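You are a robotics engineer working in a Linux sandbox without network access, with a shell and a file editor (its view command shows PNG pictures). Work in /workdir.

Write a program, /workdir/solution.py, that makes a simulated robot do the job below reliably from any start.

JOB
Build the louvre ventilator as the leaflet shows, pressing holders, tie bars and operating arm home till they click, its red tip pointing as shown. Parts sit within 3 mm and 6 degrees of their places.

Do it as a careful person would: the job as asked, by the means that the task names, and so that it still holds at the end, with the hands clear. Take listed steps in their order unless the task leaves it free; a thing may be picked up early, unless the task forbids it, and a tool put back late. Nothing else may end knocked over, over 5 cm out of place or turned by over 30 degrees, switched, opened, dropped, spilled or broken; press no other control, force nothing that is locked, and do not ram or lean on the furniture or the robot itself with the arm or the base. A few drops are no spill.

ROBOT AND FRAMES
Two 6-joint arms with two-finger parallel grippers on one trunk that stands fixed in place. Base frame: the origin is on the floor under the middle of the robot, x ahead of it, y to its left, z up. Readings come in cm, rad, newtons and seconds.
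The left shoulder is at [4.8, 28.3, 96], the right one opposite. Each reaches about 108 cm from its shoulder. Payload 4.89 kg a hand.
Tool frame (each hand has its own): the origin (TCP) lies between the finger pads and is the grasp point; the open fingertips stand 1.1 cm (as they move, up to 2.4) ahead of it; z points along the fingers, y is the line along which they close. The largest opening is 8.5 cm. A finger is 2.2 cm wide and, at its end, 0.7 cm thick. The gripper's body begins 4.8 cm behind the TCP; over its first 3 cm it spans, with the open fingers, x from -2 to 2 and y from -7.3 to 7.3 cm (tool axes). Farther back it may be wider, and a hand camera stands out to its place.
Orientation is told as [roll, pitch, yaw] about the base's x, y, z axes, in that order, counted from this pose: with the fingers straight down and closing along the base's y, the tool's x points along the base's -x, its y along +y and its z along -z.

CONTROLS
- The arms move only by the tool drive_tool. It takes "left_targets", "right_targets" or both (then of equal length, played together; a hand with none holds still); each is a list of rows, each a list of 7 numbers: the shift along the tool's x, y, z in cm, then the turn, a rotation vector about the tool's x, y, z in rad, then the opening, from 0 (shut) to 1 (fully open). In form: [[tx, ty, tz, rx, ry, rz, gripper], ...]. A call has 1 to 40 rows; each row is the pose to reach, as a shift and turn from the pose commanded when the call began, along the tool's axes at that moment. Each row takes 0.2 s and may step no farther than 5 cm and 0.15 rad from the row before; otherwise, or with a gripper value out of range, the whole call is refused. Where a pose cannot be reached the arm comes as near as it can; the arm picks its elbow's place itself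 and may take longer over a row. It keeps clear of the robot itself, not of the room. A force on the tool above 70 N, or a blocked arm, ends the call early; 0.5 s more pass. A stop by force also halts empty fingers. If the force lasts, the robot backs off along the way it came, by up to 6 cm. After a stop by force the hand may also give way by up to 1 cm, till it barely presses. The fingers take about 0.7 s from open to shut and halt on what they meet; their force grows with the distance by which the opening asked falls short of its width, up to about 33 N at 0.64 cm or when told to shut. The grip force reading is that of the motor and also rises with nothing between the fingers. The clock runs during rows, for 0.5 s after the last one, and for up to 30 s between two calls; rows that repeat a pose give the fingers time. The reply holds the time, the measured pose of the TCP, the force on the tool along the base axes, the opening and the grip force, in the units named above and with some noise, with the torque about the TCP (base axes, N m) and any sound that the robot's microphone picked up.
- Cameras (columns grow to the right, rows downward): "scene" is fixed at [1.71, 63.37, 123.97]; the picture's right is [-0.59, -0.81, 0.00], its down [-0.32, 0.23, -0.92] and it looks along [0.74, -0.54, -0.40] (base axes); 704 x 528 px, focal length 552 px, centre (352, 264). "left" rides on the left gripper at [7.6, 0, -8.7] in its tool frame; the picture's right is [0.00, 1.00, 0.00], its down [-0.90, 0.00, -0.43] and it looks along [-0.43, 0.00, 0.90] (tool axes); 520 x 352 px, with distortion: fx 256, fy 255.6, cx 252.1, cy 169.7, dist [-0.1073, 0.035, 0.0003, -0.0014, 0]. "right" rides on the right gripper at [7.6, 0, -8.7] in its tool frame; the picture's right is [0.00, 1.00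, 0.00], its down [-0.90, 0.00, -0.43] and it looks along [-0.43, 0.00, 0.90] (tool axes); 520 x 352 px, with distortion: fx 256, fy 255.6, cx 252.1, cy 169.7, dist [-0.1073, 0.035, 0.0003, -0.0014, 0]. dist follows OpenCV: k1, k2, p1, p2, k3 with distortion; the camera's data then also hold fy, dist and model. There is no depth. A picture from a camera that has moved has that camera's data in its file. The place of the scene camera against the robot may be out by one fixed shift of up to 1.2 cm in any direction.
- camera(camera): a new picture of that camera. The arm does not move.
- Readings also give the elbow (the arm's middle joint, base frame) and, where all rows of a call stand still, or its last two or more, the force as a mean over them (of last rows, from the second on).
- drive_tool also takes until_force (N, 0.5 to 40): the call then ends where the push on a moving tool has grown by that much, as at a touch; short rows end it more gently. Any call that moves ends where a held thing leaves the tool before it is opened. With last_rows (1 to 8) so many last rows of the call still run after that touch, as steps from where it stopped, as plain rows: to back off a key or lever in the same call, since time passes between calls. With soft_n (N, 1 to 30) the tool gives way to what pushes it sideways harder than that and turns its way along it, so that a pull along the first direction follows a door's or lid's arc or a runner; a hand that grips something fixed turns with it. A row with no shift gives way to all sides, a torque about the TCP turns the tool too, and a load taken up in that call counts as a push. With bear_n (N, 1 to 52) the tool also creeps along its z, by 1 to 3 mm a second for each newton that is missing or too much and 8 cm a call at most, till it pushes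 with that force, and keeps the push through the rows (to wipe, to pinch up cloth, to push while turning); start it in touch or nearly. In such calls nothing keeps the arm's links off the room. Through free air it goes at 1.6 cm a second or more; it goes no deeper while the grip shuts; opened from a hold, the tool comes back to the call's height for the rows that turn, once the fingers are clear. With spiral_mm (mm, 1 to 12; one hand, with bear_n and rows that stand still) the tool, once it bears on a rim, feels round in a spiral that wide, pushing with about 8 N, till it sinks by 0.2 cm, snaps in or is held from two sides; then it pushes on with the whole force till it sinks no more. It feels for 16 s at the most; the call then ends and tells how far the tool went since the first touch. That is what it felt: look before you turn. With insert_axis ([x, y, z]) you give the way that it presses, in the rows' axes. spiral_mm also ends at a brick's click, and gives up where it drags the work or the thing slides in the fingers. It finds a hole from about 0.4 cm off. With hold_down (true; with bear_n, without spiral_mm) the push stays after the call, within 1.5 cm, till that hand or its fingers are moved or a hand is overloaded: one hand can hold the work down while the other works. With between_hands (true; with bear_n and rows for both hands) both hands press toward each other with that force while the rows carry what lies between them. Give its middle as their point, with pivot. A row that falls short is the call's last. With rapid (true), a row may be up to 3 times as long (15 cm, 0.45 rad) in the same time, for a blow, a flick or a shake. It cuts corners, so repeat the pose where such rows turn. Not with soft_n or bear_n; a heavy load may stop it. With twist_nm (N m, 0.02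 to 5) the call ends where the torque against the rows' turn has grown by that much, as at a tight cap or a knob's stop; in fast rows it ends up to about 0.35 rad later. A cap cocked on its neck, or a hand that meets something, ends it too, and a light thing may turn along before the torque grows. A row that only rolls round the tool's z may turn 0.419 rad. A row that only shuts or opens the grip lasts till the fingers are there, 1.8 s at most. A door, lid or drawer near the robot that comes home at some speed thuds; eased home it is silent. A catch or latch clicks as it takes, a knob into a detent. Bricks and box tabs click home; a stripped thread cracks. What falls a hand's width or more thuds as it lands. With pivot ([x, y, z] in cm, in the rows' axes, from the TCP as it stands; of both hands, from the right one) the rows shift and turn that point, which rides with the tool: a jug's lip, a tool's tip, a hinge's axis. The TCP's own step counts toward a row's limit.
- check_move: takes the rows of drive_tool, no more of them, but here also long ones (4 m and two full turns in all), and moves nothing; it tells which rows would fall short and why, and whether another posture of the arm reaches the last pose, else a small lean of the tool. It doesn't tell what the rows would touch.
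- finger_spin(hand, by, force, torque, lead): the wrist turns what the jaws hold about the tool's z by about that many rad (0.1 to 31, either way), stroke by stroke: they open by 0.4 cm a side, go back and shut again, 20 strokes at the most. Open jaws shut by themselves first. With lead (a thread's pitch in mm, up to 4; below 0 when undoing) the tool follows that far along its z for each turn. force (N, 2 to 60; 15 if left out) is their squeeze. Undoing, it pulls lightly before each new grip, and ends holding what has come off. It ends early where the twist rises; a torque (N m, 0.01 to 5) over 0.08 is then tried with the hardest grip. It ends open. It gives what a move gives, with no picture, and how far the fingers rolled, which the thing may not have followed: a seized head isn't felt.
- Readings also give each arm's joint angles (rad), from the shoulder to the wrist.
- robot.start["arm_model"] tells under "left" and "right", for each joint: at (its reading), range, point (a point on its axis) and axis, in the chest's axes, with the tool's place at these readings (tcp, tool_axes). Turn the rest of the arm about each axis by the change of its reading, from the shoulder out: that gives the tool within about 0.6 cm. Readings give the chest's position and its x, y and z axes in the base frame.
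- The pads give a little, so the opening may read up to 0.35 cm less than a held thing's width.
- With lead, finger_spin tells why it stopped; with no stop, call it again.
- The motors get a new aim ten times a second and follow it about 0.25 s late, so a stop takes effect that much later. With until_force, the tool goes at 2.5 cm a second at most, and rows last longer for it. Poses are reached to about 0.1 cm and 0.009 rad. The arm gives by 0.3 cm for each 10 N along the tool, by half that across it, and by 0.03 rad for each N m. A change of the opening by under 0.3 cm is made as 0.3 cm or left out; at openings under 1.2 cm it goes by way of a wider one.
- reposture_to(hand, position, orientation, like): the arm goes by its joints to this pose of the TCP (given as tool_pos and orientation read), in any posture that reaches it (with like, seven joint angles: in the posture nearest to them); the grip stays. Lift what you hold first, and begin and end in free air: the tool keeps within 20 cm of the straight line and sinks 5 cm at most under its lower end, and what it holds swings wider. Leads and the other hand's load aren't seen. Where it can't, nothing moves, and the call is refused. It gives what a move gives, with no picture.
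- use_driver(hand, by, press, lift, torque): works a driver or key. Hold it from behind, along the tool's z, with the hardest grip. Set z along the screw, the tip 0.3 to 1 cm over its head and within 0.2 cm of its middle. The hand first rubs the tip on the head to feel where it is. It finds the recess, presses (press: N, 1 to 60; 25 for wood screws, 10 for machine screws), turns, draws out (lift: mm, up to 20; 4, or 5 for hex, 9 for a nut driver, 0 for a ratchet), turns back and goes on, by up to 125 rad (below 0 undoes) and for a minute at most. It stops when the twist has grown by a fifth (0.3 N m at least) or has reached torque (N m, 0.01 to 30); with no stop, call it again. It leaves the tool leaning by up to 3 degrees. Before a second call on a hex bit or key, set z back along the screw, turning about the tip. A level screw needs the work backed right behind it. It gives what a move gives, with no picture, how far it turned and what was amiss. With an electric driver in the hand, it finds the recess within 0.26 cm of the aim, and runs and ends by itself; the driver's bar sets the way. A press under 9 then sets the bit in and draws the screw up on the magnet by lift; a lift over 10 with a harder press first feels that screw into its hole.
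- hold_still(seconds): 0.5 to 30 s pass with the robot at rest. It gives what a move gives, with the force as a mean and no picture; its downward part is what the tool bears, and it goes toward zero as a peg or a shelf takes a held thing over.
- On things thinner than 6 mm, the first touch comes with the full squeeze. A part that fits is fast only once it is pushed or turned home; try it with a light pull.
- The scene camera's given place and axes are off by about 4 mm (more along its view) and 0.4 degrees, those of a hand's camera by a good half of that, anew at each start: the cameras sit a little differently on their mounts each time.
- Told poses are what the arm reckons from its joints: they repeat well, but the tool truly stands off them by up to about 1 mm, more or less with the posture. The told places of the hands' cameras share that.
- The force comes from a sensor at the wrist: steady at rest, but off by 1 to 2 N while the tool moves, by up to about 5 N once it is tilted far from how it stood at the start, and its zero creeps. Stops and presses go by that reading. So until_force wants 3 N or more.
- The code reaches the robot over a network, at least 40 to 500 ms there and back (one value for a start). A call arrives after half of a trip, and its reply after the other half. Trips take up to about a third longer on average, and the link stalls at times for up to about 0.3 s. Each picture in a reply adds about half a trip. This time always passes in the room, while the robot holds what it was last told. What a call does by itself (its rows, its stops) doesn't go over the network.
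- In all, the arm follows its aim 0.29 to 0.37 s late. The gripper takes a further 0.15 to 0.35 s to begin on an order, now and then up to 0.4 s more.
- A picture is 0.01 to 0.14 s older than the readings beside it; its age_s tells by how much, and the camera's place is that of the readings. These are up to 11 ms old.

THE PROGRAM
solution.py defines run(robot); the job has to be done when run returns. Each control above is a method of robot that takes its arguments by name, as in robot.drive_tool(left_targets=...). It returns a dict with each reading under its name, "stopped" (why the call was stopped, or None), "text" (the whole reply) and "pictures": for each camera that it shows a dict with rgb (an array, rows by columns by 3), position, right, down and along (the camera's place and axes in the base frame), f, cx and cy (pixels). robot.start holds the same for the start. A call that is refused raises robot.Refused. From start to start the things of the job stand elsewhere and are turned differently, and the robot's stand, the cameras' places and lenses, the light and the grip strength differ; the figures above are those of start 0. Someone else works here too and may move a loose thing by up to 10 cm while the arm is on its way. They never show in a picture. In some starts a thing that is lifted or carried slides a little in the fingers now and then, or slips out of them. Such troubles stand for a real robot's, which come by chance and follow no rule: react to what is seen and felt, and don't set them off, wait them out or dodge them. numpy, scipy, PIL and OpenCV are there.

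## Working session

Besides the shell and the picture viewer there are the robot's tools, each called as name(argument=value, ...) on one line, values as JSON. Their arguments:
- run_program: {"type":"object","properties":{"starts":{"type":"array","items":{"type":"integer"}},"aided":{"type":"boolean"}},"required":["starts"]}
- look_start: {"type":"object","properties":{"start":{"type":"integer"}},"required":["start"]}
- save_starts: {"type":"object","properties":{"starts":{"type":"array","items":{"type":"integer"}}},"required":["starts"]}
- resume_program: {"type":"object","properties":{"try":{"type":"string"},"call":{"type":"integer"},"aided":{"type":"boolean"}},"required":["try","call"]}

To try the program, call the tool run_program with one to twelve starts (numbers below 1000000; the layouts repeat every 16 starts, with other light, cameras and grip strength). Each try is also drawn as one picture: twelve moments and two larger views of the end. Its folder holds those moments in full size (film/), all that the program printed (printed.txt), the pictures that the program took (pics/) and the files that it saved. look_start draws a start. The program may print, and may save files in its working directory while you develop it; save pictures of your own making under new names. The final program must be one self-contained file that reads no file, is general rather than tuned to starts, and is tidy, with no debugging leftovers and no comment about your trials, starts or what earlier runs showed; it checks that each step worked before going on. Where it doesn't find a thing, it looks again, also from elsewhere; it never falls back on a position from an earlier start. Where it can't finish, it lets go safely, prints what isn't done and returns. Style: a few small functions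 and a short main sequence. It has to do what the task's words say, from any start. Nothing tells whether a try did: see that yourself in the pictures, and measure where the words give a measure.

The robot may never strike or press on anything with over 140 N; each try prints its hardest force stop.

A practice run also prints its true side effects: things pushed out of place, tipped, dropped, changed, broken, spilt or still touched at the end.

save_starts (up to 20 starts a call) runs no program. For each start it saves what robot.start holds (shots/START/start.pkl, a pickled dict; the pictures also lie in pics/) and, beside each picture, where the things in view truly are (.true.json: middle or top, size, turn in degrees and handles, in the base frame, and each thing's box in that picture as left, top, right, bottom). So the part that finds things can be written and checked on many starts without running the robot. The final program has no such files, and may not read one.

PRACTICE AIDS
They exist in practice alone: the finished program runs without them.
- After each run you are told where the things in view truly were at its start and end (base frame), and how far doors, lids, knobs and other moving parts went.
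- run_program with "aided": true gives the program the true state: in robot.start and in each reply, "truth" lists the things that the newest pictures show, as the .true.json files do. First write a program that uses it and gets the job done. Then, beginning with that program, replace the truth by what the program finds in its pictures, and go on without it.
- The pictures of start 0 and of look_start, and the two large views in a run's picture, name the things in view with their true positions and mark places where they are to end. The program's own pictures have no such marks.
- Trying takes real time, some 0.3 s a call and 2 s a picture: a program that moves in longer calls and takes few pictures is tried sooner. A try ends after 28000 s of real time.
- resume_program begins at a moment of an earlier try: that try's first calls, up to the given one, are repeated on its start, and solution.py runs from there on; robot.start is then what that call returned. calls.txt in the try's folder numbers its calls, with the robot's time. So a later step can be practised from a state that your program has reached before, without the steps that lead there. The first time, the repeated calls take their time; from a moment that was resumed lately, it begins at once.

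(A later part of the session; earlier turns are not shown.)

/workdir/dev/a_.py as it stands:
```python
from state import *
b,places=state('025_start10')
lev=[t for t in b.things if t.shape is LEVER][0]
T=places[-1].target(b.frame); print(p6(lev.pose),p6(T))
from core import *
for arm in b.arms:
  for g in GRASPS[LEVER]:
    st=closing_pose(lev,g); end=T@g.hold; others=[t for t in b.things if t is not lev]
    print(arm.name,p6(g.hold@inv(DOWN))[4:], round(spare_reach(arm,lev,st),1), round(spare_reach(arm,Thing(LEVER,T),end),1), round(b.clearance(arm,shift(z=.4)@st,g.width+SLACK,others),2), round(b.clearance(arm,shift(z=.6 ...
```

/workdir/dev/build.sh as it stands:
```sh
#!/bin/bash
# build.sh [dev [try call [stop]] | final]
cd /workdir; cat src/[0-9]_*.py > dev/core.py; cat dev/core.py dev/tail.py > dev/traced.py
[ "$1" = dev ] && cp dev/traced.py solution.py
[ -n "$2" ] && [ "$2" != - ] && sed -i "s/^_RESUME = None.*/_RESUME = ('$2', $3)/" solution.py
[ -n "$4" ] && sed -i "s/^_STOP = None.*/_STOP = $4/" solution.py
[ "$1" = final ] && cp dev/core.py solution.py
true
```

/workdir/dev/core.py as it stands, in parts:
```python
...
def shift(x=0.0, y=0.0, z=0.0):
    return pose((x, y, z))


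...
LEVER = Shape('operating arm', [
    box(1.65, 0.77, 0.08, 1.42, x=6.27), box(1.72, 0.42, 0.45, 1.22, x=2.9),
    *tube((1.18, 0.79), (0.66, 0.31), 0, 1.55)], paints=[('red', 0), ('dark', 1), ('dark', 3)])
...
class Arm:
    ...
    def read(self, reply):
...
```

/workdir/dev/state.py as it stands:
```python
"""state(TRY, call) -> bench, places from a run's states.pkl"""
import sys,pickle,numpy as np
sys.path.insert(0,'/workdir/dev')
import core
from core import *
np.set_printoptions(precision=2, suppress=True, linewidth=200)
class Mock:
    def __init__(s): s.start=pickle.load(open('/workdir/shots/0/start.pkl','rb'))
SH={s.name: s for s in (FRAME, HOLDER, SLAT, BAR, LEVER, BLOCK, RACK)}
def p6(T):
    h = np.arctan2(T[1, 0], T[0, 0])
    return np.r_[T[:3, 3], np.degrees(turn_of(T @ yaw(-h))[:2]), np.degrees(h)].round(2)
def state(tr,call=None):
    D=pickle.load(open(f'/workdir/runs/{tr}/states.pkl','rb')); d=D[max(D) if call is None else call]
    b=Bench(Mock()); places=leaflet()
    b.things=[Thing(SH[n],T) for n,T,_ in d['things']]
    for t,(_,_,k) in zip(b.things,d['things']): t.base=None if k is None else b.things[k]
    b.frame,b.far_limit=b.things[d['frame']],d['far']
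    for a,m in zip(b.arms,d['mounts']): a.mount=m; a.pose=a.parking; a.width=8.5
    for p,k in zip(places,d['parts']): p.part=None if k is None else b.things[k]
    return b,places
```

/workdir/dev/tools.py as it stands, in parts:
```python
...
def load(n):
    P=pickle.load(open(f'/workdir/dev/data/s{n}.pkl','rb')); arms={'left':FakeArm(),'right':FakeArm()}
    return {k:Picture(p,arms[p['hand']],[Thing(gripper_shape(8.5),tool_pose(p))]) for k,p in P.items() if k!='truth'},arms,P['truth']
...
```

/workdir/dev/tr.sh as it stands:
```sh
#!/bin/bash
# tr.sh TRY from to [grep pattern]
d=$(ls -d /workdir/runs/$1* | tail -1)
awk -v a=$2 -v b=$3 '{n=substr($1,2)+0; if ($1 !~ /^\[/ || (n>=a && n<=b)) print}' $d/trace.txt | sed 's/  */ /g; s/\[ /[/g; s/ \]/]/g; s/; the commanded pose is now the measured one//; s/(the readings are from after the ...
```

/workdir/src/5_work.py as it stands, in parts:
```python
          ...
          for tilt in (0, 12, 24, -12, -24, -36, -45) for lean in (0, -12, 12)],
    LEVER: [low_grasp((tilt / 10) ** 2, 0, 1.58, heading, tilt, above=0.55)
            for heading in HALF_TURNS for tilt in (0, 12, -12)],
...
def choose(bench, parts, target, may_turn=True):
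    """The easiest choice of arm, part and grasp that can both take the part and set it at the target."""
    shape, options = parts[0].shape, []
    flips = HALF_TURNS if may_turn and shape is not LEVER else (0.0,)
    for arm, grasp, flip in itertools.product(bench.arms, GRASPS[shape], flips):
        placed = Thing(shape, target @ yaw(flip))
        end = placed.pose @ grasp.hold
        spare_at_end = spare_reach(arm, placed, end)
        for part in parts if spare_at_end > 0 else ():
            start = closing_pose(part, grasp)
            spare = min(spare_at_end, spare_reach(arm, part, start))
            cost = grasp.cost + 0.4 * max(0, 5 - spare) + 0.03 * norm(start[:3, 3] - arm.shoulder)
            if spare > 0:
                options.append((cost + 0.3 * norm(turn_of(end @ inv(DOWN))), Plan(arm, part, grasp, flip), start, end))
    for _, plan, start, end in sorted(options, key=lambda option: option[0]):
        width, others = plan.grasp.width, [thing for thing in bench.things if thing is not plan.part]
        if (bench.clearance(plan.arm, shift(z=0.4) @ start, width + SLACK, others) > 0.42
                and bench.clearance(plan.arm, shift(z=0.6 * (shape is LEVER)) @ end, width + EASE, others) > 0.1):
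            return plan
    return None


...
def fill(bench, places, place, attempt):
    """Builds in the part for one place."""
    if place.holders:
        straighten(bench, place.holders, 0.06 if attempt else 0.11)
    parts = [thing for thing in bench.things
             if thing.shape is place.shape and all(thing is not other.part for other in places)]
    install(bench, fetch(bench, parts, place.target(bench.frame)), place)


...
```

```bash
cd /workdir && dev/tr.sh 025_start10 658 672 "." 190; dev/tr.sh 025_start10 786 815 "drive r|TEXT|tie bar" 150;  dev/tr.sh 025_start10 82 127 "drive l|TEXT|fit holder|!!" 150
```

```text
[658] drive r [83.21 -32.61 89.38 0. 0. 11.] miss [0.03 0.04 -0.04] F [-0.4 -1.4 -0.2] [0.19 -0.08 0.01] w 8.53 
[659] fit tie bar p1/1 n108 s0.79 w0.77 [86.53 -32. 74. 0. 0. 10.91] d [0.06 0.02 0. 0. 0. 0.02] ERR [0.03 0. 0.] 0
[660] drive r [83.28 -32.69 89.39 0.02 -0.11 11.] miss [0.04 -0.06 0.01] F [-0.1 -1.5 -0.5] [0.2 -0.01 0.] w 2.52 
[661] drive r [83.12 -32.61 77.08 0. 0. 11.] miss [-0.12 0.02 -0.01] F [0.4 -1. 0.1] [0.14 0.06 0.05] w 2.52 
[662] drive r [83.31 -32.65 76.57 0.02 -0.11 11.] miss [0.07 -0.02 -0.02] F [0.2 -1.4 0.2] [0.2 0. 0.02] w 2.52 
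[663] drive r [83.31 -32.65 76.57 0.02 -0.11 11.] miss [0. 0. 0.] F [0.4 -1.2 0.4] [0.17 0.03 0.01] w 1.40 
[664] !! drive Moved the tie bar has slipped out of the fingers
[664] !! take Moved the tie bar has slipped out of the fingers
[664] !! fill Moved the tie bar has slipped out of the fingers
[665] drive r [83.32 -32.6 89.93 0.02 -0.11 11.] miss [0.03 -0.03 0.01] F [0.4 -1.1 -0.7] [0.16 0.05 0.] w 0.00 
[666] drive r [84.72 -29.69 101.12 2.11 1.67 -51.57] miss [-0.04 0.04 -0.] F [0.2 -1.4 0.2] [0.2 0.02 0.03] w 8.53 
[668] drive r [83.67 -31.97 101.11 -0.16 2.29 -0.17] miss [-0.02 -0.03 -0.01] F [0. -1. 0.] [0.16 -0.02 0.] w 8.53 
[670] drive r [85.8 -34.67 101.14 -2.32 1.06 74.6] miss [0.04 -0.01 0.02] F [0. -0.9 -0.2] [0.16 0. 0.02] w 8.53 
[671] fit tie bar p3/3 n410 s0.76 w0.75 [85.98 -32.37 74. 0. 0. 11.41] d [0.11 -0.13 0. 0. 0. 0.91] ERR [-0.02 0.03 0.] 0
[671] fit tie bar p3/3 n407 s0.59 w0.55 [92.56 -31.03 74. 0. 0. 11.43] d [0.75 0.16 0. 0. 0. 0.94] 
[671] fit tie bar p3/3 n384 s0.64 w0.59 [79.41 -33.7 74. 0. 0. 11.46] d [-0.15 -0.06 0. 0. 0. -1.14] 
[671] fit tie bar p3/3 n410 s0.60 w0.55 [92.55 -31.04 74. 0. 0. 11.43] d [2.49 0.51 0. 0. 0. 0.94] 
[671] fit tie bar p3/3 n381 s0.65 w0.60 [79.41 -33.7 74. 0. 0. 11.42] d [1.94 0.29 0. 0. 0. 0.93] 
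[671] fit tie bar p3/3 n345 s0.52 w0.48 [72.83 -35.03 74. 0. 0. 11.46] d [0.97 0.01 0. 0. 0. 0.97] 
[671] locate tie bar True [85.98 -32.37 74. 0. 0. 11.41] 0.6s
[671] find_again 0.7s
[786] drive r [82.66 -33.01 89.34 -0.2 0.13 11.57] miss [-0.03 0.02 -0.08] F [-0.3 -1.7 -0.3] [0.25 -0.07 0.] w 8.53 
[787] fit tie bar p1/1 n108 s0.80 w0.76 [85.98 -32.33 74. 0. 0. 11.5] d [0.01 0.04 0. 0. 0. 0.09] ERR [-0.02 0.07 0.] 0
[788] drive r [82.76 -33.08 89.33 0.15 -0.15 11.57] miss [0.06 -0.08 -0.01] F [-0.6 -1.3 -0.4] [0.21 -0.11 0.02] w 2.52 
[789] drive r [82.66 -33.02 77.15 -0.26 0.12 11.12] miss [-0.04 -0.02 0.06] F [0. -0.8 -0.1] [0.12 -0.02 0.02] w 2.52 
[790] drive r [82.67 -33. 76.53 0.15 -0.15 11.57] miss [-0.03 0. -0.06] F [0.1 -1.6 -0.2] [0.24 0.01 0.04] w 2.52 
[791] drive r [82.67 -33. 76.53 0.15 -0.15 11.57] miss [0. 0. 0.] F [-0.6 -1.7 0.1] [0.25 -0.1 0.05] w 1.40 
[792] drive r [82.69 -32.94 89.54 0.15 -0.15 11.57] miss [0.02 0.07 0.01] F [-0.2 -1.2 -1.3] [0.17 -0.02 0.04] w 1.40 
[794] drive r [62. 6.64 91.41 0.12 0.4 89.9] miss [0.02 -0.05 -0.12] F [-0.1 -1.3 -1.2] [0.17 -0.03 -0.01] w 1.40 
[797] drive r [61.96 6.69 91.53 -0. -0.4 89.9] miss [-0.02 -0.01 0.] F [0. -1.3 -0.8] [0.16 -0.01 0.03] w 1.40 
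[799] fit tie bar p2/2 n193 s0.79 w0.69 [61.94 10.08 89.06 -0.18 -0.4 89.82] d [-0.05 0.02 0.07 -0. -0. -0.07] ERR [-0.07 0.09 0.06] 1
[799] fit tie bar p2/2 n193 s0.79 w0.70 [61.94 10.08 89.06 -0.19 -0.4 89.81] d [-0.05 0.02 0.07 -0.01 -0. -0.08] ERR [-0.07 0.08 0.06] 1
[800] drive r [66.52 6.74 89.09 0.29 -0. 89.9] miss [-0. 0.04 -0.02] F [-0.4 -0.9 -0.8] [0.11 -0.06 0.03] w 1.40 
[801] drive r [66.55 6.76 88.44 0.29 -0. 89.9] miss [0.03 0.06 0.03] F [0. -1.4 -1.1] [0.17 -0.01 0.03] w 1.40 
[802] drive r [66.52 6.63 87.85 0.29 0. 90.01] miss [-0. -0.07 -0.01] F [-0.5 -1.2 -0.8] [0.18 -0.03 0.07] w 1.40 
[803] drive r [66.46 6.7 87.63 0.29 -0. 89.9] miss [-0.06 -0. 0.02] F [-0.5 -1.2 -0.8] [0.15 -0.09 0.06] w 1.40 
[804] drive r [66.57 6.75 87.3 -0.4 0.11 90.01] miss [0.05 0.05 -0.06] F [-1. -1.4 -0.7] [0.18 -0.07 0.09] w 1.40 
[805] drive r [66.57 6.69 87.07 0.29 0.23 90.01] miss [0.03 -0.03 0.12] F [-1.4 0.1 0.9] [0.16 0.03 0.05] w 1.40 
[806] drive r [66.58 6.72 87.06 0.29 0. 90.07] miss [0.04 0.02 0.34] F [-2.1 -2. 7.9] [0.35 0.1 0.06] w 1.40 
[807] drive r [66.56 6.72 87.04 0.12 -0.57 90.07] miss [0.02 0.01 0.33] F [0.1 0. 12.1] [0.04 0.09 0.06] w 1.40 
[808] drive r [66.56 6.69 86.97 0.29 -0.34 90.18] miss [0.03 -0.02 0.28] F [-1.7 -1.3 17.9] [0.15 0.04 0.07] w 1.40 
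[809] TEXT heard: snap
[809] drive r [66.51 6.7 86.92 0.23 -0.34 90.18] miss [-0.02 0. 0.3] F [-3.4 -2.7 25.1] [0.09 0.07 0.06] w 1.40 
[810] drive r [66.51 6.7 86.92 0.12 -0.29 90.13] miss [0. 0. -1.33] F [1.6 1.3 0.1] [0.16 -0.19 0.05] w 1.40 
[811] drive r [66.45 6.66 86.92 0.23 0.52 90.07] miss [-0.06 -0.04 0.] F [-0.4 -1. -0.3] [0.16 -0.04 0.04] w 2.12 
[812] drive r [66.43 6.64 89.93 0.23 0.52 90.07] miss [-0.02 -0.02 -0.02] F [-0.2 -1.4 -0.9] [0.2 -0.02 0.01] w 2.12 
[813] drive r [66.43 6.65 89.93 0.23 0.52 90.07] miss [0. 0.01 0.] F [-0.3 -1.4 -0.7] [0.21 -0.05 0.01] w 8.53 
[815] fit tie bar p2/2 n223 s0.70 w0.60 [66.5 10.1 84.49 -0.04 0. 90.06] d [-0.02 -0.01 -0.01 -0.04 0. 0.15] ERR [-0. 0. 0.09] 0
[815] FILLED near tie bar [66.5 10.1 84.49 -0.04 0. 90.06] t 1523
[82] fit holder p2/2 n225 s0.68 w0.60 [89.09 23.47 74.6 -0.02 0.18 -0.1] d [0. -0. 0. -0.02 -0.05 0.] ERR [0.11 0.07 -0.] 0
[85] fit holder p1/1 n109 s0.80 w0.59 [82.88 -22.36 74.5 0. 0. 5.94] d [0.02 0. 0. 0. 0. -0.13] ERR [0.08 0.04 0.] 0
[93] fit holder p1/1 n123 s0.67 w0.35 [82.33 -17.65 87.01 0.24 0.12 6.32] d [-0.02 0.07 0. -0.01 0.09 0.] ERR [0.04 0.13 0.01] 0
[93] fit holder p1/1 n123 s0.69 w0.42 [82.57 -17.62 86.89 0.52 -2.36 6.31] d [0.22 0.09 -0.12 0.26 -2.38 -0.01] ERR [0.05 0.13 -0.11] 0
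[100] drive l [82.36 -17.8 89.59 3.7 -35.79 5.9] miss [0.02 -0.02 -0.02] F [-0.4 -2.4 -0.4] [0.33 -0.05 0.3] w 8.53 
[101] fit holder p1/1 n107 s0.75 w0.69 [82.34 -17.83 74.5 0. 0. 5.91] d [-0.04 -0.01 0. 0. 0. -0.16] ERR [0.04 0.07 0.] 0
[102] drive l [82.36 -17.79 89.6 3.7 -35.79 5.9] miss [0.02 0.04 0.01] F [-0.6 -2.3 0.] [0.32 -0.04 0.29] w 2.56 
[103] drive l [82.3 -17.79 83.91 3.7 -35.79 5.9] miss [-0.04 0.04 0.01] F [0.3 -1.6 0.] [0.24 0.05 0.25] w 2.56 
[104] drive l [82.37 -17.89 83.4 3.7 -35.79 5.9] miss [0.03 -0.06 0.] F [-0.6 -1.2 0.8] [0.19 0.03 0.2] w 2.56 
[105] drive l [82.37 -17.89 83.41 3.7 -35.79 5.9] miss [0. 0. 0.01] F [-0.6 -1.1 0.6] [0.18 0. 0.19] w 1.37 
[106] drive l [82.3 -17.79 95.88 3.7 -35.79 5.9] miss [-0.06 0.04 -0.02] F [-1. -1.6 0.8] [0.24 -0.01 0.23] w 1.37 
[107] drive l [89.09 16.73 95.91 -0.14 -35.98 -0.23] miss [-0.05 -0.04 0.01] F [-1.2 -2.2 0.5] [0.3 -0.07 0.28] w 1.37 
[111] drive l [89.11 16.81 86.64 0.04 -35.58 0.52] miss [-0.02 0.02 0.04] F [-0.7 -1.9 0.4] [0.29 -0.01 0.26] w 1.37 
[113] fit holder p2/2 n186 s0.73 w0.58 [89.06 16.78 77.74 -0.23 0.18 0.35] d [0.03 0.01 -0. 0. -0.22 0.] ERR [0.08 0. 0.04] 1
[113] fit holder p2/2 n186 s0.74 w0.59 [89.07 16.78 77.73 -0.23 0.07 0.35] d [0.04 0.01 -0.01 0. -0.33 0.] ERR [0.08 0. 0.03] 1
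[114] drive l [89.19 16.74 86.2 0.01 -35.29 -0.17] miss [0.02 -0.01 0.05] F [-0.8 -1. -0.5] [0.19 -0.1 0.19] w 1.37 
[115] drive l [89.19 16.71 85.37 0.18 -35.7 -0.52] miss [0.02 -0.04 -0.08] F [0. -1.6 0.8] [0.24 0.1 0.25] w 1.37 
[116] drive l [89.12 16.79 84.84 -0.39 -35.58 -0.] miss [-0.05 0.04 0.04] F [0.5 -2.8 -0.1] [0.4 0.07 0.34] w 1.37 
[117] drive l [89.18 16.75 84.58 -0.28 -35.7 -0.] miss [0.01 0. 0.13] F [-0.4 -1.3 3.] [0.33 0.01 0.26] w 1.37 
[118] drive l [89.23 16.71 84.17 0.04 -35.47 -0.29] miss [0.06 -0.04 0.07] F [-0.6 -1.7 3.9] [0.25 0.04 0.24] w 1.37 
[119] drive l [89.14 16.73 84.07 -0.14 -35.81 -0.23] miss [-0.05 -0.01 0.25] F [1. -2.5 7.9] [0.16 -0.03 0.24] w 1.37 
[120] drive l [89.13 16.74 83.93 -0.11 -35.92 -0.17] miss [-0.03 -0. 0.21] F [0.6 -3.1 12.4] [0.23 -0.01 0.29] w 1.37 
[121] TEXT heard: snap
[121] drive l [89.19 16.74 83.51 0.07 -35.7 0.29] miss [0.03 -0.01 -0.07] F [-0.8 -2.7 12.] [0.2 -0.11 0.25] w 1.37 
[122] drive l [89.19 16.75 83.51 0.07 -35.7 0.29] miss [0. 0.01 -0.58] F [1.5 -3.2 2.8] [0.15 -0.26 0.24] w 1.37 
[123] drive l [89.17 16.78 83.44 0.18 -35.01 0.29] miss [-0.02 0.03 -0.07] F [-0.4 -1.7 0.7] [0.26 0.03 0.25] w 2.05 
[124] drive l [89.14 16.79 90.15 0.18 -35.01 0.29] miss [-0.03 0.01 0.03] F [-0.5 -1.7 0.1] [0.26 -0.03 0.24] w 2.05 
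[125] drive l [89.14 16.79 90.13 0.18 -35.01 0.29] miss [0. 0. -0.02] F [-0.8 -1.4 -0.1] [0.22 -0.08 0.21] w 8.53 
[127] fit holder p2/2 n224 s0.73 w0.62 [89.08 16.78 74.6 -0.05 0.55 -0.1] d [0. -0. 0. -0.05 0.33 0.] ERR [0.03 0.09 -0.] 0
```

```bash
cd /workdir && python3 - <<'E'
import pickle
s,rec=pickle.load(open('runs/025_start10/record.pkl','rb'))
for n in (663,664):
    name,kw,r=rec[n-1]
    print(n,name,{k:(len(v) if isinstance(v,list) else v) for k,v in kw.items()}); print('\n'.join(l for l in r['text'].splitlines() if not l.startswith('left') and 'chest' not in l and 'joint' not in l and 'elbow' not in l))
E
python3 - <<'E'
p='/workdir/src/5_work.py'
s=open(p).read()
s=s.replace("heading, tilt, above=0.55)","heading, tilt, above=0.7)")
s=s.replace("shift(z=0.6 * (shape is LEVER)) @ end","shift(z=1.6 * (shape is LEVER)) @ end")
s=s.replace("0.06 if attempt else 0.11","0.12 - 0.01 * attempt")
open(p,'w').write(s)
E
dev/build.sh dev; cd dev; sed -i 's/z=.6/z=1.6/' a_.py; python3 a_.py | tail -6
```

```text
663 drive_tool {'right_targets': 3}
t: 1236.8
right_tool_pos: [83.31, -32.65, 76.57]
right_orientation: [0.0, -0.002, 0.192]
right_force: [0.4, -1.2, 0.4]
right_mean force: [0.12, -1.25, 0.37]
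right_moment: [0.17, 0.03, 0.01]
right_gripper_width: 1.4
right_finger_force: 31.8
664 drive_tool {'right_targets': 9}
t: 1238.5
right_tool_pos: [83.29, -32.57, 87.68]
right_orientation: [0.0, -0.002, 0.192]
right_force: [0.3, -1.5, -0.6]
right_moment: [0.21, 0.01, 0.01]
right_gripper_width: 0.0
right_finger_force: 23.7
stopped in row 7 (right hand): the held thing left the tool; the commanded pose is now the measured one
right [0. 0.] 21.9 14.3 1.15 0.39
right [-12.   0.] 25.4 19.3 1.15 0.16
right [12.  0.] 18.2 9.0 1.15 0.16
right [  0. 180.] 18.3 2.6 1.15 0.39
right [ 12. 180.] 16.8 2.1 1.15 0.16
right [-12. 180.] 19.6 3.0 1.15 0.16
```

run_program(starts=[18,19,20,21,22,23,24,25,30,31], aided=true)

```text
start 18: the program ran to its end; ended at 1357 s after 710 calls; force stops 0; side effects: none; picture: runs/026_start18/film.png
truly, at the start (base frame, cm): frosted slat middle [91.5, 41.6, 78.6], turned -110.0 degrees; frosted slat middle [90.1, 37.8, 78.6], turned -110.0 degrees; frosted slat middle [88.8, 34.0, 78.6], turned -110.0 degrees; frosted slat middle [87.4, 30.3, 78.6], turned -110.0 degrees; frosted slat middle [86.0, 26.5, 78.6], turned -110.0 degrees; blade holder middle [71.3, -26.1, 80.0], turned -92.0 degrees; blade holder middle [71.1, -30.7, 80.0], turned -92.0 degrees; blade holder middle [76.2, -26.3, 80.0], turned -92.0 degrees; blade holder middle [76.1, -30.9, 80.0], turned -92.0 degrees; blade holder middle [81.2, -26.5, 80.0], turned -92.0 degrees; blade holder middle [81.1, -31.1, 80.0], turned -92.0 degrees; blade holder middle [86.2, -26.7, 80.0], turned -92.0 degrees; blade holder middle [86.1, -31.3, 80.0], turned -92.0 degrees; blade holder middle [91.2, -26.9, 80.0], turned -92.0 degrees; blade holder middle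 [91.1, -31.5, 80.0], turned -92.0 degrees; tie bar middle [77.6, -37.7, 74.5], turned -2.0 degrees
truly, at the end (base frame, cm): frosted slat middle [77.1, -13.3, 80.4], turned -90.0 degrees; frosted slat middle [77.1, -6.6, 80.4], turned -90.0 degrees; frosted slat middle [77.0, 0.0, 80.4], turned 90.0 degrees; frosted slat middle [77.0, 6.7, 80.4], turned -90.0 degrees; frosted slat middle [77.1, 13.4, 80.4], turned -90.0 degrees; blade holder middle [88.3, -6.7, 80.1], turned -90.0 degrees; blade holder middle [88.3, 0.0, 80.1], turned -90.0 degrees; blade holder middle [65.7, 13.4, 80.1], turned -90.0 degrees; blade holder middle [88.3, -13.3, 80.1], turned -90.0 degrees; blade holder middle [65.8, 0.0, 80.1], turned -90.0 degrees; blade holder middle [65.8, 6.7, 80.1], turned -90.0 degrees; blade holder middle [65.8, -13.3, 80.1], turned -90.0 degrees; blade holder middle [65.8, -6.7, 80.1], turned -90.0 degrees; tie bar middle [88.3, 0.0, 84.9], turned 90.0 degrees; tie bar middle [65.7, 0.0, 84.9], turned -90.0 degrees; red-tipped operating arm middle [75.4, -17.8, 78.4], turned -88.0 degrees
Trouble: the tie bar is not between the fingers.
calls 710 t 1356 real 1194 cpu 58

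start 19: the program ran to its end; ended at 1655 s after 720 calls; force stops 0; side effects: none; picture: runs/026_start19/film.png
truly, at the start (base frame, cm): frosted slat middle [91.4, 39.3, 78.6], turned -105.0 degrees; frosted slat middle [90.3, 35.4, 78.6], turned -105.0 degrees; frosted slat middle [89.3, 31.6, 78.6], turned -105.0 degrees; frosted slat middle [88.2, 27.7, 78.6], turned -105.0 degrees; frosted slat middle [87.2, 23.9, 78.6], turned -105.0 degrees; blade holder middle [73.9, -30.2, 80.0], turned -95.0 degrees; blade holder middle [73.5, -34.8, 80.0], turned -95.0 degrees; blade holder middle [78.9, -30.7, 80.0], turned -95.0 degrees; blade holder middle [78.5, -35.3, 80.0], turned -95.0 degrees; blade holder middle [83.9, -31.2, 80.0], turned -95.0 degrees; blade holder middle [83.5, -35.8, 80.0], turned -95.0 degrees; blade holder middle [88.9, -31.6, 80.0], turned -95.0 degrees; blade holder middle [88.4, -36.2, 80.0], turned -95.0 degrees; blade holder middle [93.8, -32.1, 80.0], turned -95.0 degrees; blade holder middle [93.4, -36.7, 80.0], turned -95.0 degrees; tie bar middle [83.2, -42.5, 74.5], turned -4.0 degrees
truly, at the end (base frame, cm): frosted slat middle [77.8, -18.5, 80.4], turned -90.0 degrees; frosted slat middle [77.8, -11.8, 80.4], turned -90.0 degrees; frosted slat middle [77.7, -5.1, 80.4], turned -90.0 degrees; frosted slat middle [77.8, 1.6, 80.4], turned -90.0 degrees; frosted slat middle [77.7, 8.3, 80.4], turned -90.0 degrees; blade holder middle [89.0, 1.7, 80.1], turned -90.0 degrees; blade holder middle [89.0, 8.4, 80.1], turned -90.0 degrees; blade holder middle [89.0, -11.7, 80.1], turned -90.0 degrees; blade holder middle [89.0, -5.0, 80.1], turned -89.0 degrees; blade holder middle [66.4, 8.3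, 80.1], turned -90.0 degrees; blade holder middle [89.1, -18.4, 80.1], turned -90.0 degrees; blade holder middle [66.5, -5.1, 80.1], turned -90.0 degrees; blade holder middle [66.4, 1.6, 80.1], turned -90.0 degrees; blade holder middle [66.5, -18.4, 80.1], turned -90.0 degrees; blade holder middle [66.5, -11.8, 80.1], turned -90.0 degrees; tie bar middle [89.0, -5.0, 84.9], turned 90.0 degrees
Trouble: the tie bar is not between the fingers.
calls 720 t 1655 real 1389 cpu 56

start 20: the program ran to its end; ended at 1870 s after 989 calls; force stops 0; side effects: none; picture: runs/026_start20/film.png
truly, at the start (base frame, cm): frosted slat middle [89.3, 35.1, 78.6], turned -116.0 degrees; frosted slat middle [87.6, 31.5, 78.6], turned -116.0 degrees; frosted slat middle [85.9, 27.9, 78.6], turned -116.0 degrees; frosted slat middle [84.1, 24.3, 78.6], turned -116.0 degrees; frosted slat middle [82.4, 20.7, 78.6], turned -116.0 degrees; blade holder middle [70.2, -30.1, 80.0], turned -85.0 degrees; blade holder middle [70.6, -34.7, 80.0], turned -85.0 degrees; blade holder middle [75.1, -29.6, 80.0], turned -85.0 degrees; blade holder middle [75.6, -34.2, 80.0], turned -85.0 degrees; blade holder middle [80.1, -29.2, 80.0], turned -85.0 degrees; blade holder middle [80.5, -33.7, 80.0], turned -85.0 degrees; blade holder middle [85.1, -28.7, 80.0], turned -85.0 degrees; blade holder middle [85.5, -33.3, 80.0], turned -85.0 degrees; blade holder middle [90.1, -28.2, 80.0], turned -85.0 degrees; blade holder middle [90.5, -32.8, 80.0], turned -85.0 degrees; tie bar middle [81.2, -51.2, 74.5], turned -10.0 degrees
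truly, at the end (base frame, cm): frosted slat middle [76.9, -18.3, 80.4], turned -90.0 degrees; frosted slat middle [76.9, -11.7, 80.4], turned -90.0 degrees; frosted slat middle [77.0, -5.0, 80.4], turned 90.0 degrees; frosted slat middle [76.9, 1.7, 80.4], turned -90.0 degrees; frosted slat middle [77.0, 8.4, 80.4], turned -90.0 degrees; blade holder middle [88.2, 1.7, 80.1], turned -90.0 degrees; blade holder middle [88.3, 8.4, 80.1], turned -90.0 degrees; blade holder middle [88.2, -11.7, 80.1], turned -91.0 degrees; blade holder middle [88.3, -5.0, 80.1], turned -90.0 degrees; blade holder middle [65.7, 8.4, 80.1], turned -90.0 degrees; blade holder middle [88.3, -18.4, 80.1], turned -90.0 degrees; blade holder middle [65.7, -5.0, 80.1], turned -90.0 degrees; blade holder middle [65.7, 1.7, 80.1], turned -90.0 degrees; blade holder middle [65.6, -18.4, 80.1], turned -90.0 degrees; blade holder middle [65.7, -11.7, 80.1], turned -90.0 degrees; tie bar middle [88.0, -52.7, 74.5], turned -9.0 degrees
Trouble: the tie bar is not between the fingers.
Trouble: the tie bar has slipped out of the fingers.
Trouble: the far tie bar is not home.
Trouble: the tie bar does not go in.
Trouble: no way to grip the holder.
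Trouble: no way to grip the holder.
Stopped: it does not work. Not done: far tie bar, near tie bar, operating arm
calls 989 t 1870 real 2049 cpu 65

start 21: the program ran to its end; ended at 1375 s after 689 calls; force stops 0; side effects: none; picture: runs/026_start21/film.png
truly, at the start (base frame, cm): frosted slat middle [82.8, 41.2, 78.6], turned -68.0 degrees; frosted slat middle [84.3, 37.4, 78.6], turned -68.0 degrees; frosted slat middle [85.8, 33.7, 78.6], turned -68.0 degrees; frosted slat middle [87.3, 30.0, 78.6], turned -68.0 degrees; frosted slat middle [88.8, 26.3, 78.6], turned -68.0 degrees; blade holder middle [75.4, -23.8, 80.0], turned -87.0 degrees; blade holder middle [75.7, -28.4, 80.0], turned -87.0 degrees; blade holder middle [80.4, -23.6, 80.0], turned -87.0 degrees; blade holder middle [80.7, -28.1, 80.0], turned -87.0 degrees; blade holder middle [85.4, -23.3, 80.0], turned -87.0 degrees; blade holder middle [85.7, -27.9, 80.0], turned -87.0 degrees; blade holder middle [90.4, -23.1, 80.0], turned -87.0 degrees; blade holder middle [90.7, -27.7, 80.0], turned -87.0 degrees; blade holder middle [95.4, -22.8, 80.0], turned -87.0 degrees; blade holder middle [95.7, -27.4, 80.0], turned -87.0 degrees; tie bar middle [87.0, -35.4, 74.5], turned 175.0 degrees
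truly, at the end (base frame, cm): frosted slat middle [77.0, 13.4, 80.4], turned -90.0 degrees; frosted slat middle [77.0, 6.8, 80.4], turned -90.0 degrees; frosted slat middle [77.1, 0.0, 80.4], turned -90.0 degrees; frosted slat middle [77.0, -6.7, 80.4], turned -90.0 degrees; frosted slat middle [77.0, -13.3, 80.4], turned -90.0 degrees; blade holder middle [88.4, 13.4, 80.1], turned -90.0 degrees; blade holder middle [88.4, 6.7, 80.1], turned -90.0 degrees; blade holder middle [88.3, -6.7, 80.1], turned -90.0 degrees; blade holder middle [88.3, 0.0, 80.1], turned -90.0 degrees; blade holder middle [65.8, 13.4, 80.1], turned -90.0 degrees; blade holder middle [88.3, -13.4, 80.1], turned -91.0 degrees; blade holder middle [65.7, 0.0, 80.1], turned -90.0 degrees; blade holder middle [65.8, 6.7, 80.1], turned -90.0 degrees; blade holder middle [65.7, -13.3, 80.1], turned -89.0 degrees; blade holder middle [65.8, -6.7, 80.1], turned -90.0 degrees; tie bar middle [88.3, 0.0, 84.9], turned -90.0 degrees
calls 689 t 1375 real 1200 cpu 56

start 22: the program ran to its end; ended at 1782 s after 777 calls; force stops 0; side effects: none; picture: runs/026_start22/film.png
truly, at the start (base frame, cm): frosted slat middle [84.0, 54.7, 78.6], turned -85.0 degrees; frosted slat middle [84.4, 50.7, 78.6], turned -85.0 degrees; frosted slat middle [84.7, 46.7, 78.6], turned -85.0 degrees; frosted slat middle [85.0, 42.7, 78.6], turned -85.0 degrees; frosted slat middle [85.3, 38.8, 78.6], turned -85.0 degrees; blade holder middle [75.4, -7.7, 80.0], turned -94.0 degrees; blade holder middle [75.1, -12.2, 80.0], turned -94.0 degrees; blade holder middle [80.4, -8.0, 80.0], turned -94.0 degrees; blade holder middle [80.1, -12.6, 80.0], turned -94.0 degrees; blade holder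 middle [85.4, -8.3, 80.0], turned -94.0 degrees; blade holder middle [85.1, -12.9, 80.0], turned -94.0 degrees; blade holder middle [90.4, -8.6, 80.0], turned -94.0 degrees; blade holder middle [90.1, -13.2, 80.0], turned -94.0 degrees; blade holder middle [95.4, -9.0, 80.0], turned -94.0 degrees; blade holder middle [95.1, -13.6, 80.0], turned -94.0 degrees; tie bar middle [106.6, -23.2, 74.5], turned -6.0 degrees
truly, at the end (base frame, cm): frosted slat middle [77.8, 8.4, 80.4], turned -90.0 degrees; frosted slat middle [77.7, 21.7, 80.4], turned -90.0 degrees; frosted slat middle [77.7, 28.4, 80.4], turned -90.0 degrees; frosted slat middle [77.6, 15.1, 80.4], turned -90.0 degrees; frosted slat middle [77.8, 1.6, 80.4], turned -90.0 degrees; blade holder middle [89.0, 28.5, 80.1], turned -90.0 degrees; blade holder middle [89.0, 21.8, 80.1], turned -90.0 degrees; blade holder middle [88.9, 15.1, 80.1], turned -89.0 degrees; blade holder middle [89.0, 8.4, 80.1], turned -90.0 degrees; blade holder middle [66.4, 28.4, 80.1], turned -90.0 degrees; blade holder middle [89.0, 1.7, 80.1], turned -90.0 degrees; blade holder middle [66.4, 15.0, 80.1], turned -90.0 degrees; blade holder middle [66.4, 21.7, 80.1], turned -90.0 degrees; blade holder middle [66.4, 1.6, 80.1], turned -90.0 degrees; blade holder middle [66.4, 8.3, 80.1], turned -90.0 degrees; tie bar middle [66.4, 15.0, 84.9], turned 90.0 degrees
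calls 777 t 1781 real 1490 cpu 58

start 23: the program ran to its end; ended at 1412 s after 735 calls; force stops 0; side effects: none; picture: runs/026_start23/film.png
truly, at the start (base frame, cm): frosted slat middle [80.2, 41.6, 78.6], turned -86.0 degrees; frosted slat middle [80.5, 37.6, 78.6], turned -86.0 degrees; frosted slat middle [80.8, 33.6, 78.6], turned -86.0 degrees; frosted slat middle [81.0, 29.6, 78.6], turned -86.0 degrees; frosted slat middle [81.3, 25.6, 78.6], turned -86.0 degrees; blade holder middle [76.4, -26.4, 80.0], turned -86.0 degrees; blade holder middle [76.7, -31.0, 80.0], turned -86.0 degrees; blade holder middle [81.4, -26.1, 80.0], turned -86.0 degrees; blade holder middle [81.7, -30.6, 80.0], turned -86.0 degrees; blade holder middle [86.3, -25.7, 80.0], turned -86.0 degrees; blade holder middle [86.7, -30.3, 80.0], turned -86.0 degrees; blade holder middle [91.3, -25.3, 80.0], turned -86.0 degrees; blade holder middle [91.7, -29.9, 80.0], turned -86.0 degrees; blade holder middle [96.3, -24.9, 80.0], turned -86.0 degrees; blade holder middle [96.7, -29.5, 80.0], turned -86.0 degrees; tie bar middle [87.2, -36.9, 74.5], turned 0.0 degrees
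truly, at the end (base frame, cm): frosted slat middle [77.8, 13.2, 80.4], turned -91.0 degrees; frosted slat middle [77.8, 6.5, 80.4], turned -90.0 degrees; frosted slat middle [77.8, -0.2, 80.4], turned -91.0 degrees; frosted slat middle [77.7, -6.9, 80.4], turned -91.0 degrees; frosted slat middle [77.6, -13.4, 80.4], turned -90.0 degrees; blade holder middle [89.0, 6.5, 80.1], turned -90.0 degrees; blade holder middle [89.2, 13.2, 80.1], turned -91.0 degrees; blade holder middle [88.9, -6.9, 80.1], turned -90.0 degrees; blade holder middle [89.0, -0.2, 80.1], turned -90.0 degrees; blade holder middle [66.5, 13.4, 80.1], turned -90.0 degrees; blade holder middle [88.9, -13.6, 80.1], turned -91.0 degrees; blade holder middle [66.5, 0.0, 80.1], turned -90.0 degrees; blade holder middle [66.5, 6.7, 80.1], turned -90.0 degrees; blade holder middle [66.3, -13.4, 80.1], turned -90.0 degrees; blade holder middle [66.4, -6.7, 80.1], turned -91.0 degrees; tie bar middle [89.0, -0.2, 84.9], turned 89.0 degrees
calls 735 t 1412 real 1252 cpu 59

start 24: the program ran to its end; ended at 1328 s after 706 calls; force stops 0; side effects: none; picture: runs/026_start24/film.png
truly, at the start (base frame, cm): frosted slat middle [80.0, 47.0, 78.6], turned -69.0 degrees; frosted slat middle [81.4, 43.2, 78.6], turned -69.0 degrees; frosted slat middle [82.9, 39.5, 78.6], turned -69.0 degrees; frosted slat middle [84.3, 35.8, 78.6], turned -69.0 degrees; frosted slat middle [85.8, 32.0, 78.6], turned -69.0 degrees; blade holder middle [70.5, -21.4, 80.0], turned -84.0 degrees; blade holder middle [71.0, -26.0, 80.0], turned -84.0 degrees; blade holder middle [75.5, -20.9, 80.0], turned -84.0 degrees; blade holder middle [76.0, -25.5, 80.0], turned -84.0 degrees; blade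 holder middle [80.5, -20.4, 80.0], turned -84.0 degrees; blade holder middle [80.9, -24.9, 80.0], turned -84.0 degrees; blade holder middle [85.4, -19.8, 80.0], turned -84.0 degrees; blade holder middle [85.9, -24.4, 80.0], turned -84.0 degrees; blade holder middle [90.4, -19.3, 80.0], turned -84.0 degrees; blade holder middle [90.9, -23.9, 80.0], turned -84.0 degrees; tie bar middle [77.5, -32.0, 74.5], turned 0.0 degrees
truly, at the end (base frame, cm): frosted slat middle [77.0, 18.3, 80.4], turned -90.0 degrees; frosted slat middle [77.0, 11.7, 80.4], turned -90.0 degrees; frosted slat middle [76.9, 4.9, 80.4], turned -90.0 degrees; frosted slat middle [77.0, -1.6, 80.4], turned -90.0 degrees; frosted slat middle [76.9, -8.4, 80.4], turned -90.0 degrees; blade holder middle [88.3, 18.4, 80.1], turned -90.0 degrees; blade holder middle [88.2, 5.0, 80.1], turned -90.0 degrees; blade holder middle [88.3, 11.7, 80.1], turned -90.0 degrees; blade holder middle [88.2, -1.7, 80.1], turned -90.0 degrees; blade holder middle [65.7, 18.4, 80.1], turned -91.0 degrees; blade holder middle [88.2, -8.4, 80.1], turned -90.0 degrees; blade holder middle [65.7, 5.0, 80.1], turned -91.0 degrees; blade holder middle [65.7, 11.7, 80.1], turned -90.0 degrees; blade holder middle [65.7, -8.3, 80.1], turned -90.0 degrees; blade holder middle [65.7, -1.7, 80.1], turned -90.0 degrees; tie bar middle [65.7, 5.0, 84.9], turned 90.0 degrees
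calls 706 t 1328 real 1203 cpu 57

start 25: the program ran to its end; ended at 1304 s after 691 calls; force stops 0; side effects: none; picture: runs/026_start25/film.png
truly, at the start (base frame, cm): frosted slat middle [69.6, 43.1, 78.6], turned -84.0 degrees; frosted slat middle [70.0, 39.1, 78.6], turned -84.0 degrees; frosted slat middle [70.5, 35.1, 78.6], turned -84.0 degrees; frosted slat middle [70.9, 31.2, 78.6], turned -84.0 degrees; frosted slat middle [71.3, 27.2, 78.6], turned -84.0 degrees; blade holder middle [69.2, -25.8, 80.0], turned -88.0 degrees; blade holder middle [69.4, -30.4, 80.0], turned -88.0 degrees; blade holder middle [74.2, -25.7, 80.0], turned -88.0 degrees; blade holder middle [74.4, -30.3, 80.0], turned -88.0 degrees; blade holder middle [79.2, -25.5, 80.0], turned -88.0 degrees; blade holder middle [79.4, -30.1, 80.0], turned -88.0 degrees; blade holder middle [84.2, -25.4, 80.0], turned -88.0 degrees; blade holder middle [84.4, -30.0, 80.0], turned -88.0 degrees; blade holder middle [89.2, -25.2, 80.0], turned -88.0 degrees; blade holder middle [89.4, -29.8, 80.0], turned -88.0 degrees; tie bar middle [75.3, -46.0, 74.5], turned -45.0 degrees
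truly, at the end (base frame, cm): frosted slat middle [77.0, 13.4, 80.4], turned -90.0 degrees; frosted slat middle [77.1, 6.7, 80.4], turned -90.0 degrees; frosted slat middle [77.0, 0.0, 80.4], turned -90.0 degrees; frosted slat middle [77.0, -6.7, 80.4], turned -90.0 degrees; frosted slat middle [76.9, -13.3, 80.4], turned -90.0 degrees; blade holder middle [88.3, 13.4, 80.1], turned -90.0 degrees; blade holder middle [88.4, 6.7, 80.1], turned -90.0 degrees; blade holder middle [88.3, -6.7, 80.1], turned -90.0 degrees; blade holder middle [88.3, 0.0, 80.1], turned -90.0 degrees; blade holder middle [65.8, 13.5, 80.1], turned -90.0 degrees; blade holder middle [88.2, -13.3, 80.1], turned -90.0 degrees; blade holder middle [65.8, 0.1, 80.1], turned -90.0 degrees; blade holder middle [65.7, 6.8, 80.1], turned -90.0 degrees; blade holder middle [65.7, -13.3, 80.1], turned -90.0 degrees; blade holder middle [65.7, -6.6, 80.1], turned -90.0 degrees; tie bar middle [88.3, 0.0, 84.9], turned 90.0 degrees
calls 691 t 1304 real 1175 cpu 56

start 30: the program ran to its end; ended at 1291 s after 697 calls; force stops 0; side effects: none; picture: runs/026_start30/film.png
truly, at the start (base frame, cm): frosted slat middle [71.8, 44.7, 78.6], turned -95.0 degrees; frosted slat middle [71.5, 40.7, 78.6], turned -95.0 degrees; frosted slat middle [71.1, 36.7, 78.6], turned -95.0 degrees; frosted slat middle [70.8, 32.7, 78.6], turned -95.0 degrees; frosted slat middle [70.5, 28.7, 78.6], turned -95.0 degrees; blade holder middle [70.3, -20.8, 80.0], turned -84.0 degrees; blade holder middle [70.8, -25.4, 80.0], turned -84.0 degrees; blade holder middle [75.2, -20.3, 80.0], turned -84.0 degrees; blade holder middle [75.7, -24.8, 80.0], turned -84.0 degrees; blade holder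 middle [80.2, -19.7, 80.0], turned -84.0 degrees; blade holder middle [80.7, -24.3, 80.0], turned -84.0 degrees; blade holder middle [85.2, -19.2, 80.0], turned -84.0 degrees; blade holder middle [85.7, -23.7, 80.0], turned -84.0 degrees; blade holder middle [90.1, -18.6, 80.0], turned -84.0 degrees; blade holder middle [90.6, -23.2, 80.0], turned -84.0 degrees; tie bar middle [86.8, -31.3, 74.5], turned 2.0 degrees
truly, at the end (base frame, cm): frosted slat middle [76.9, -8.4, 80.4], turned -90.0 degrees; frosted slat middle [77.0, 4.9, 80.4], turned -90.0 degrees; frosted slat middle [77.1, 18.3, 80.4], turned -90.0 degrees; frosted slat middle [77.1, 11.7, 80.4], turned -90.0 degrees; frosted slat middle [77.0, -1.7, 80.4], turned -90.0 degrees; blade holder middle [88.3, 18.3, 80.1], turned -90.0 degrees; blade holder middle [88.2, 4.9, 80.1], turned -90.0 degrees; blade holder middle [88.3, 11.6, 80.1], turned -90.0 degrees; blade holder middle [88.2, -1.8, 80.1], turned -90.0 degrees; blade holder middle [65.7, 18.4, 80.1], turned -90.0 degrees; blade holder middle [88.2, -8.4, 80.1], turned -90.0 degrees; blade holder middle [65.7, 5.0, 80.1], turned -91.0 degrees; blade holder middle [65.7, 11.7, 80.1], turned -90.0 degrees; blade holder middle [65.7, -8.4, 80.1], turned -90.0 degrees; blade holder middle [65.7, -1.7, 80.1], turned -90.0 degrees; tie bar middle [65.7, 5.0, 84.9], turned 90.0 degrees
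calls 697 t 1291 real 1174 cpu 55

start 31: the program ran to its end; ended at 1621 s after 841 calls; force stops 0; side effects: none; picture: runs/026_start31/film.png
truly, at the start (base frame, cm): frosted slat middle [82.2, 54.1, 78.6], turned -60.0 degrees; frosted slat middle [84.3, 50.7, 78.6], turned -60.0 degrees; frosted slat middle [86.3, 47.2, 78.6], turned -60.0 degrees; frosted slat middle [88.3, 43.8, 78.6], turned -60.0 degrees; frosted slat middle [90.4, 40.4, 78.6], turned -60.0 degrees; blade holder middle [80.5, -17.0, 80.0], turned -88.0 degrees; blade holder middle [80.6, -21.6, 80.0], turned -88.0 degrees; blade holder middle [85.5, -16.8, 80.0], turned -88.0 degrees; blade holder middle [85.6, -21.4, 80.0], turned -88.0 degrees; blade holder middle [90.4, -16.7, 80.0], turned -88.0 degrees; blade holder middle [90.6, -21.3, 80.0], turned -88.0 degrees; blade holder middle [95.4, -16.5, 80.0], turned -88.0 degrees; blade holder middle [95.6, -21.1, 80.0], turned -88.0 degrees; blade holder middle [100.4, -16.4, 80.0], turned -88.0 degrees; blade holder middle [100.6, -21.0, 80.0], turned -88.0 degrees; tie bar middle [84.4, -29.8, 74.5], turned -4.0 degrees
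truly, at the end (base frame, cm): frosted slat middle [82.7, 23.6, 80.4], turned -90.0 degrees; frosted slat middle [82.8, 16.9, 80.4], turned -90.0 degrees; frosted slat middle [82.7, 10.2, 80.4], turned -90.0 degrees; frosted slat middle [82.7, 3.4, 80.4], turned -90.0 degrees; frosted slat middle [82.8, -3.2, 80.4], turned -90.0 degrees; blade holder middle [94.0, 23.5, 80.1], turned -90.0 degrees; blade holder middle [94.0, 16.8, 80.1], turned -90.0 degrees; blade holder middle [93.9, 10.1, 80.1], turned -90.0 degrees; blade holder middle [94.0, 3.4, 80.1], turned -90.0 degrees; blade holder middle [71.4, 23.5, 80.1], turned -90.0 degrees; blade holder middle [94.0, -3.2, 80.1], turned -90.0 degrees; blade holder middle [71.4, 10.1, 80.1], turned -89.0 degrees; blade holder middle [71.4, 16.8, 80.1], turned -90.0 degrees; blade holder middle [71.4, -3.2, 80.1], turned -90.0 degrees; blade holder middle [71.4, 3.4, 80.1], turned -90.0 degrees; tie bar middle [94.0, 10.1, 84.9], turned -90.0 degrees
Trouble: the holder is not where it was.
Trouble: the holder is not where it was.
calls 841 t 1621 real 1409 cpu 68
```

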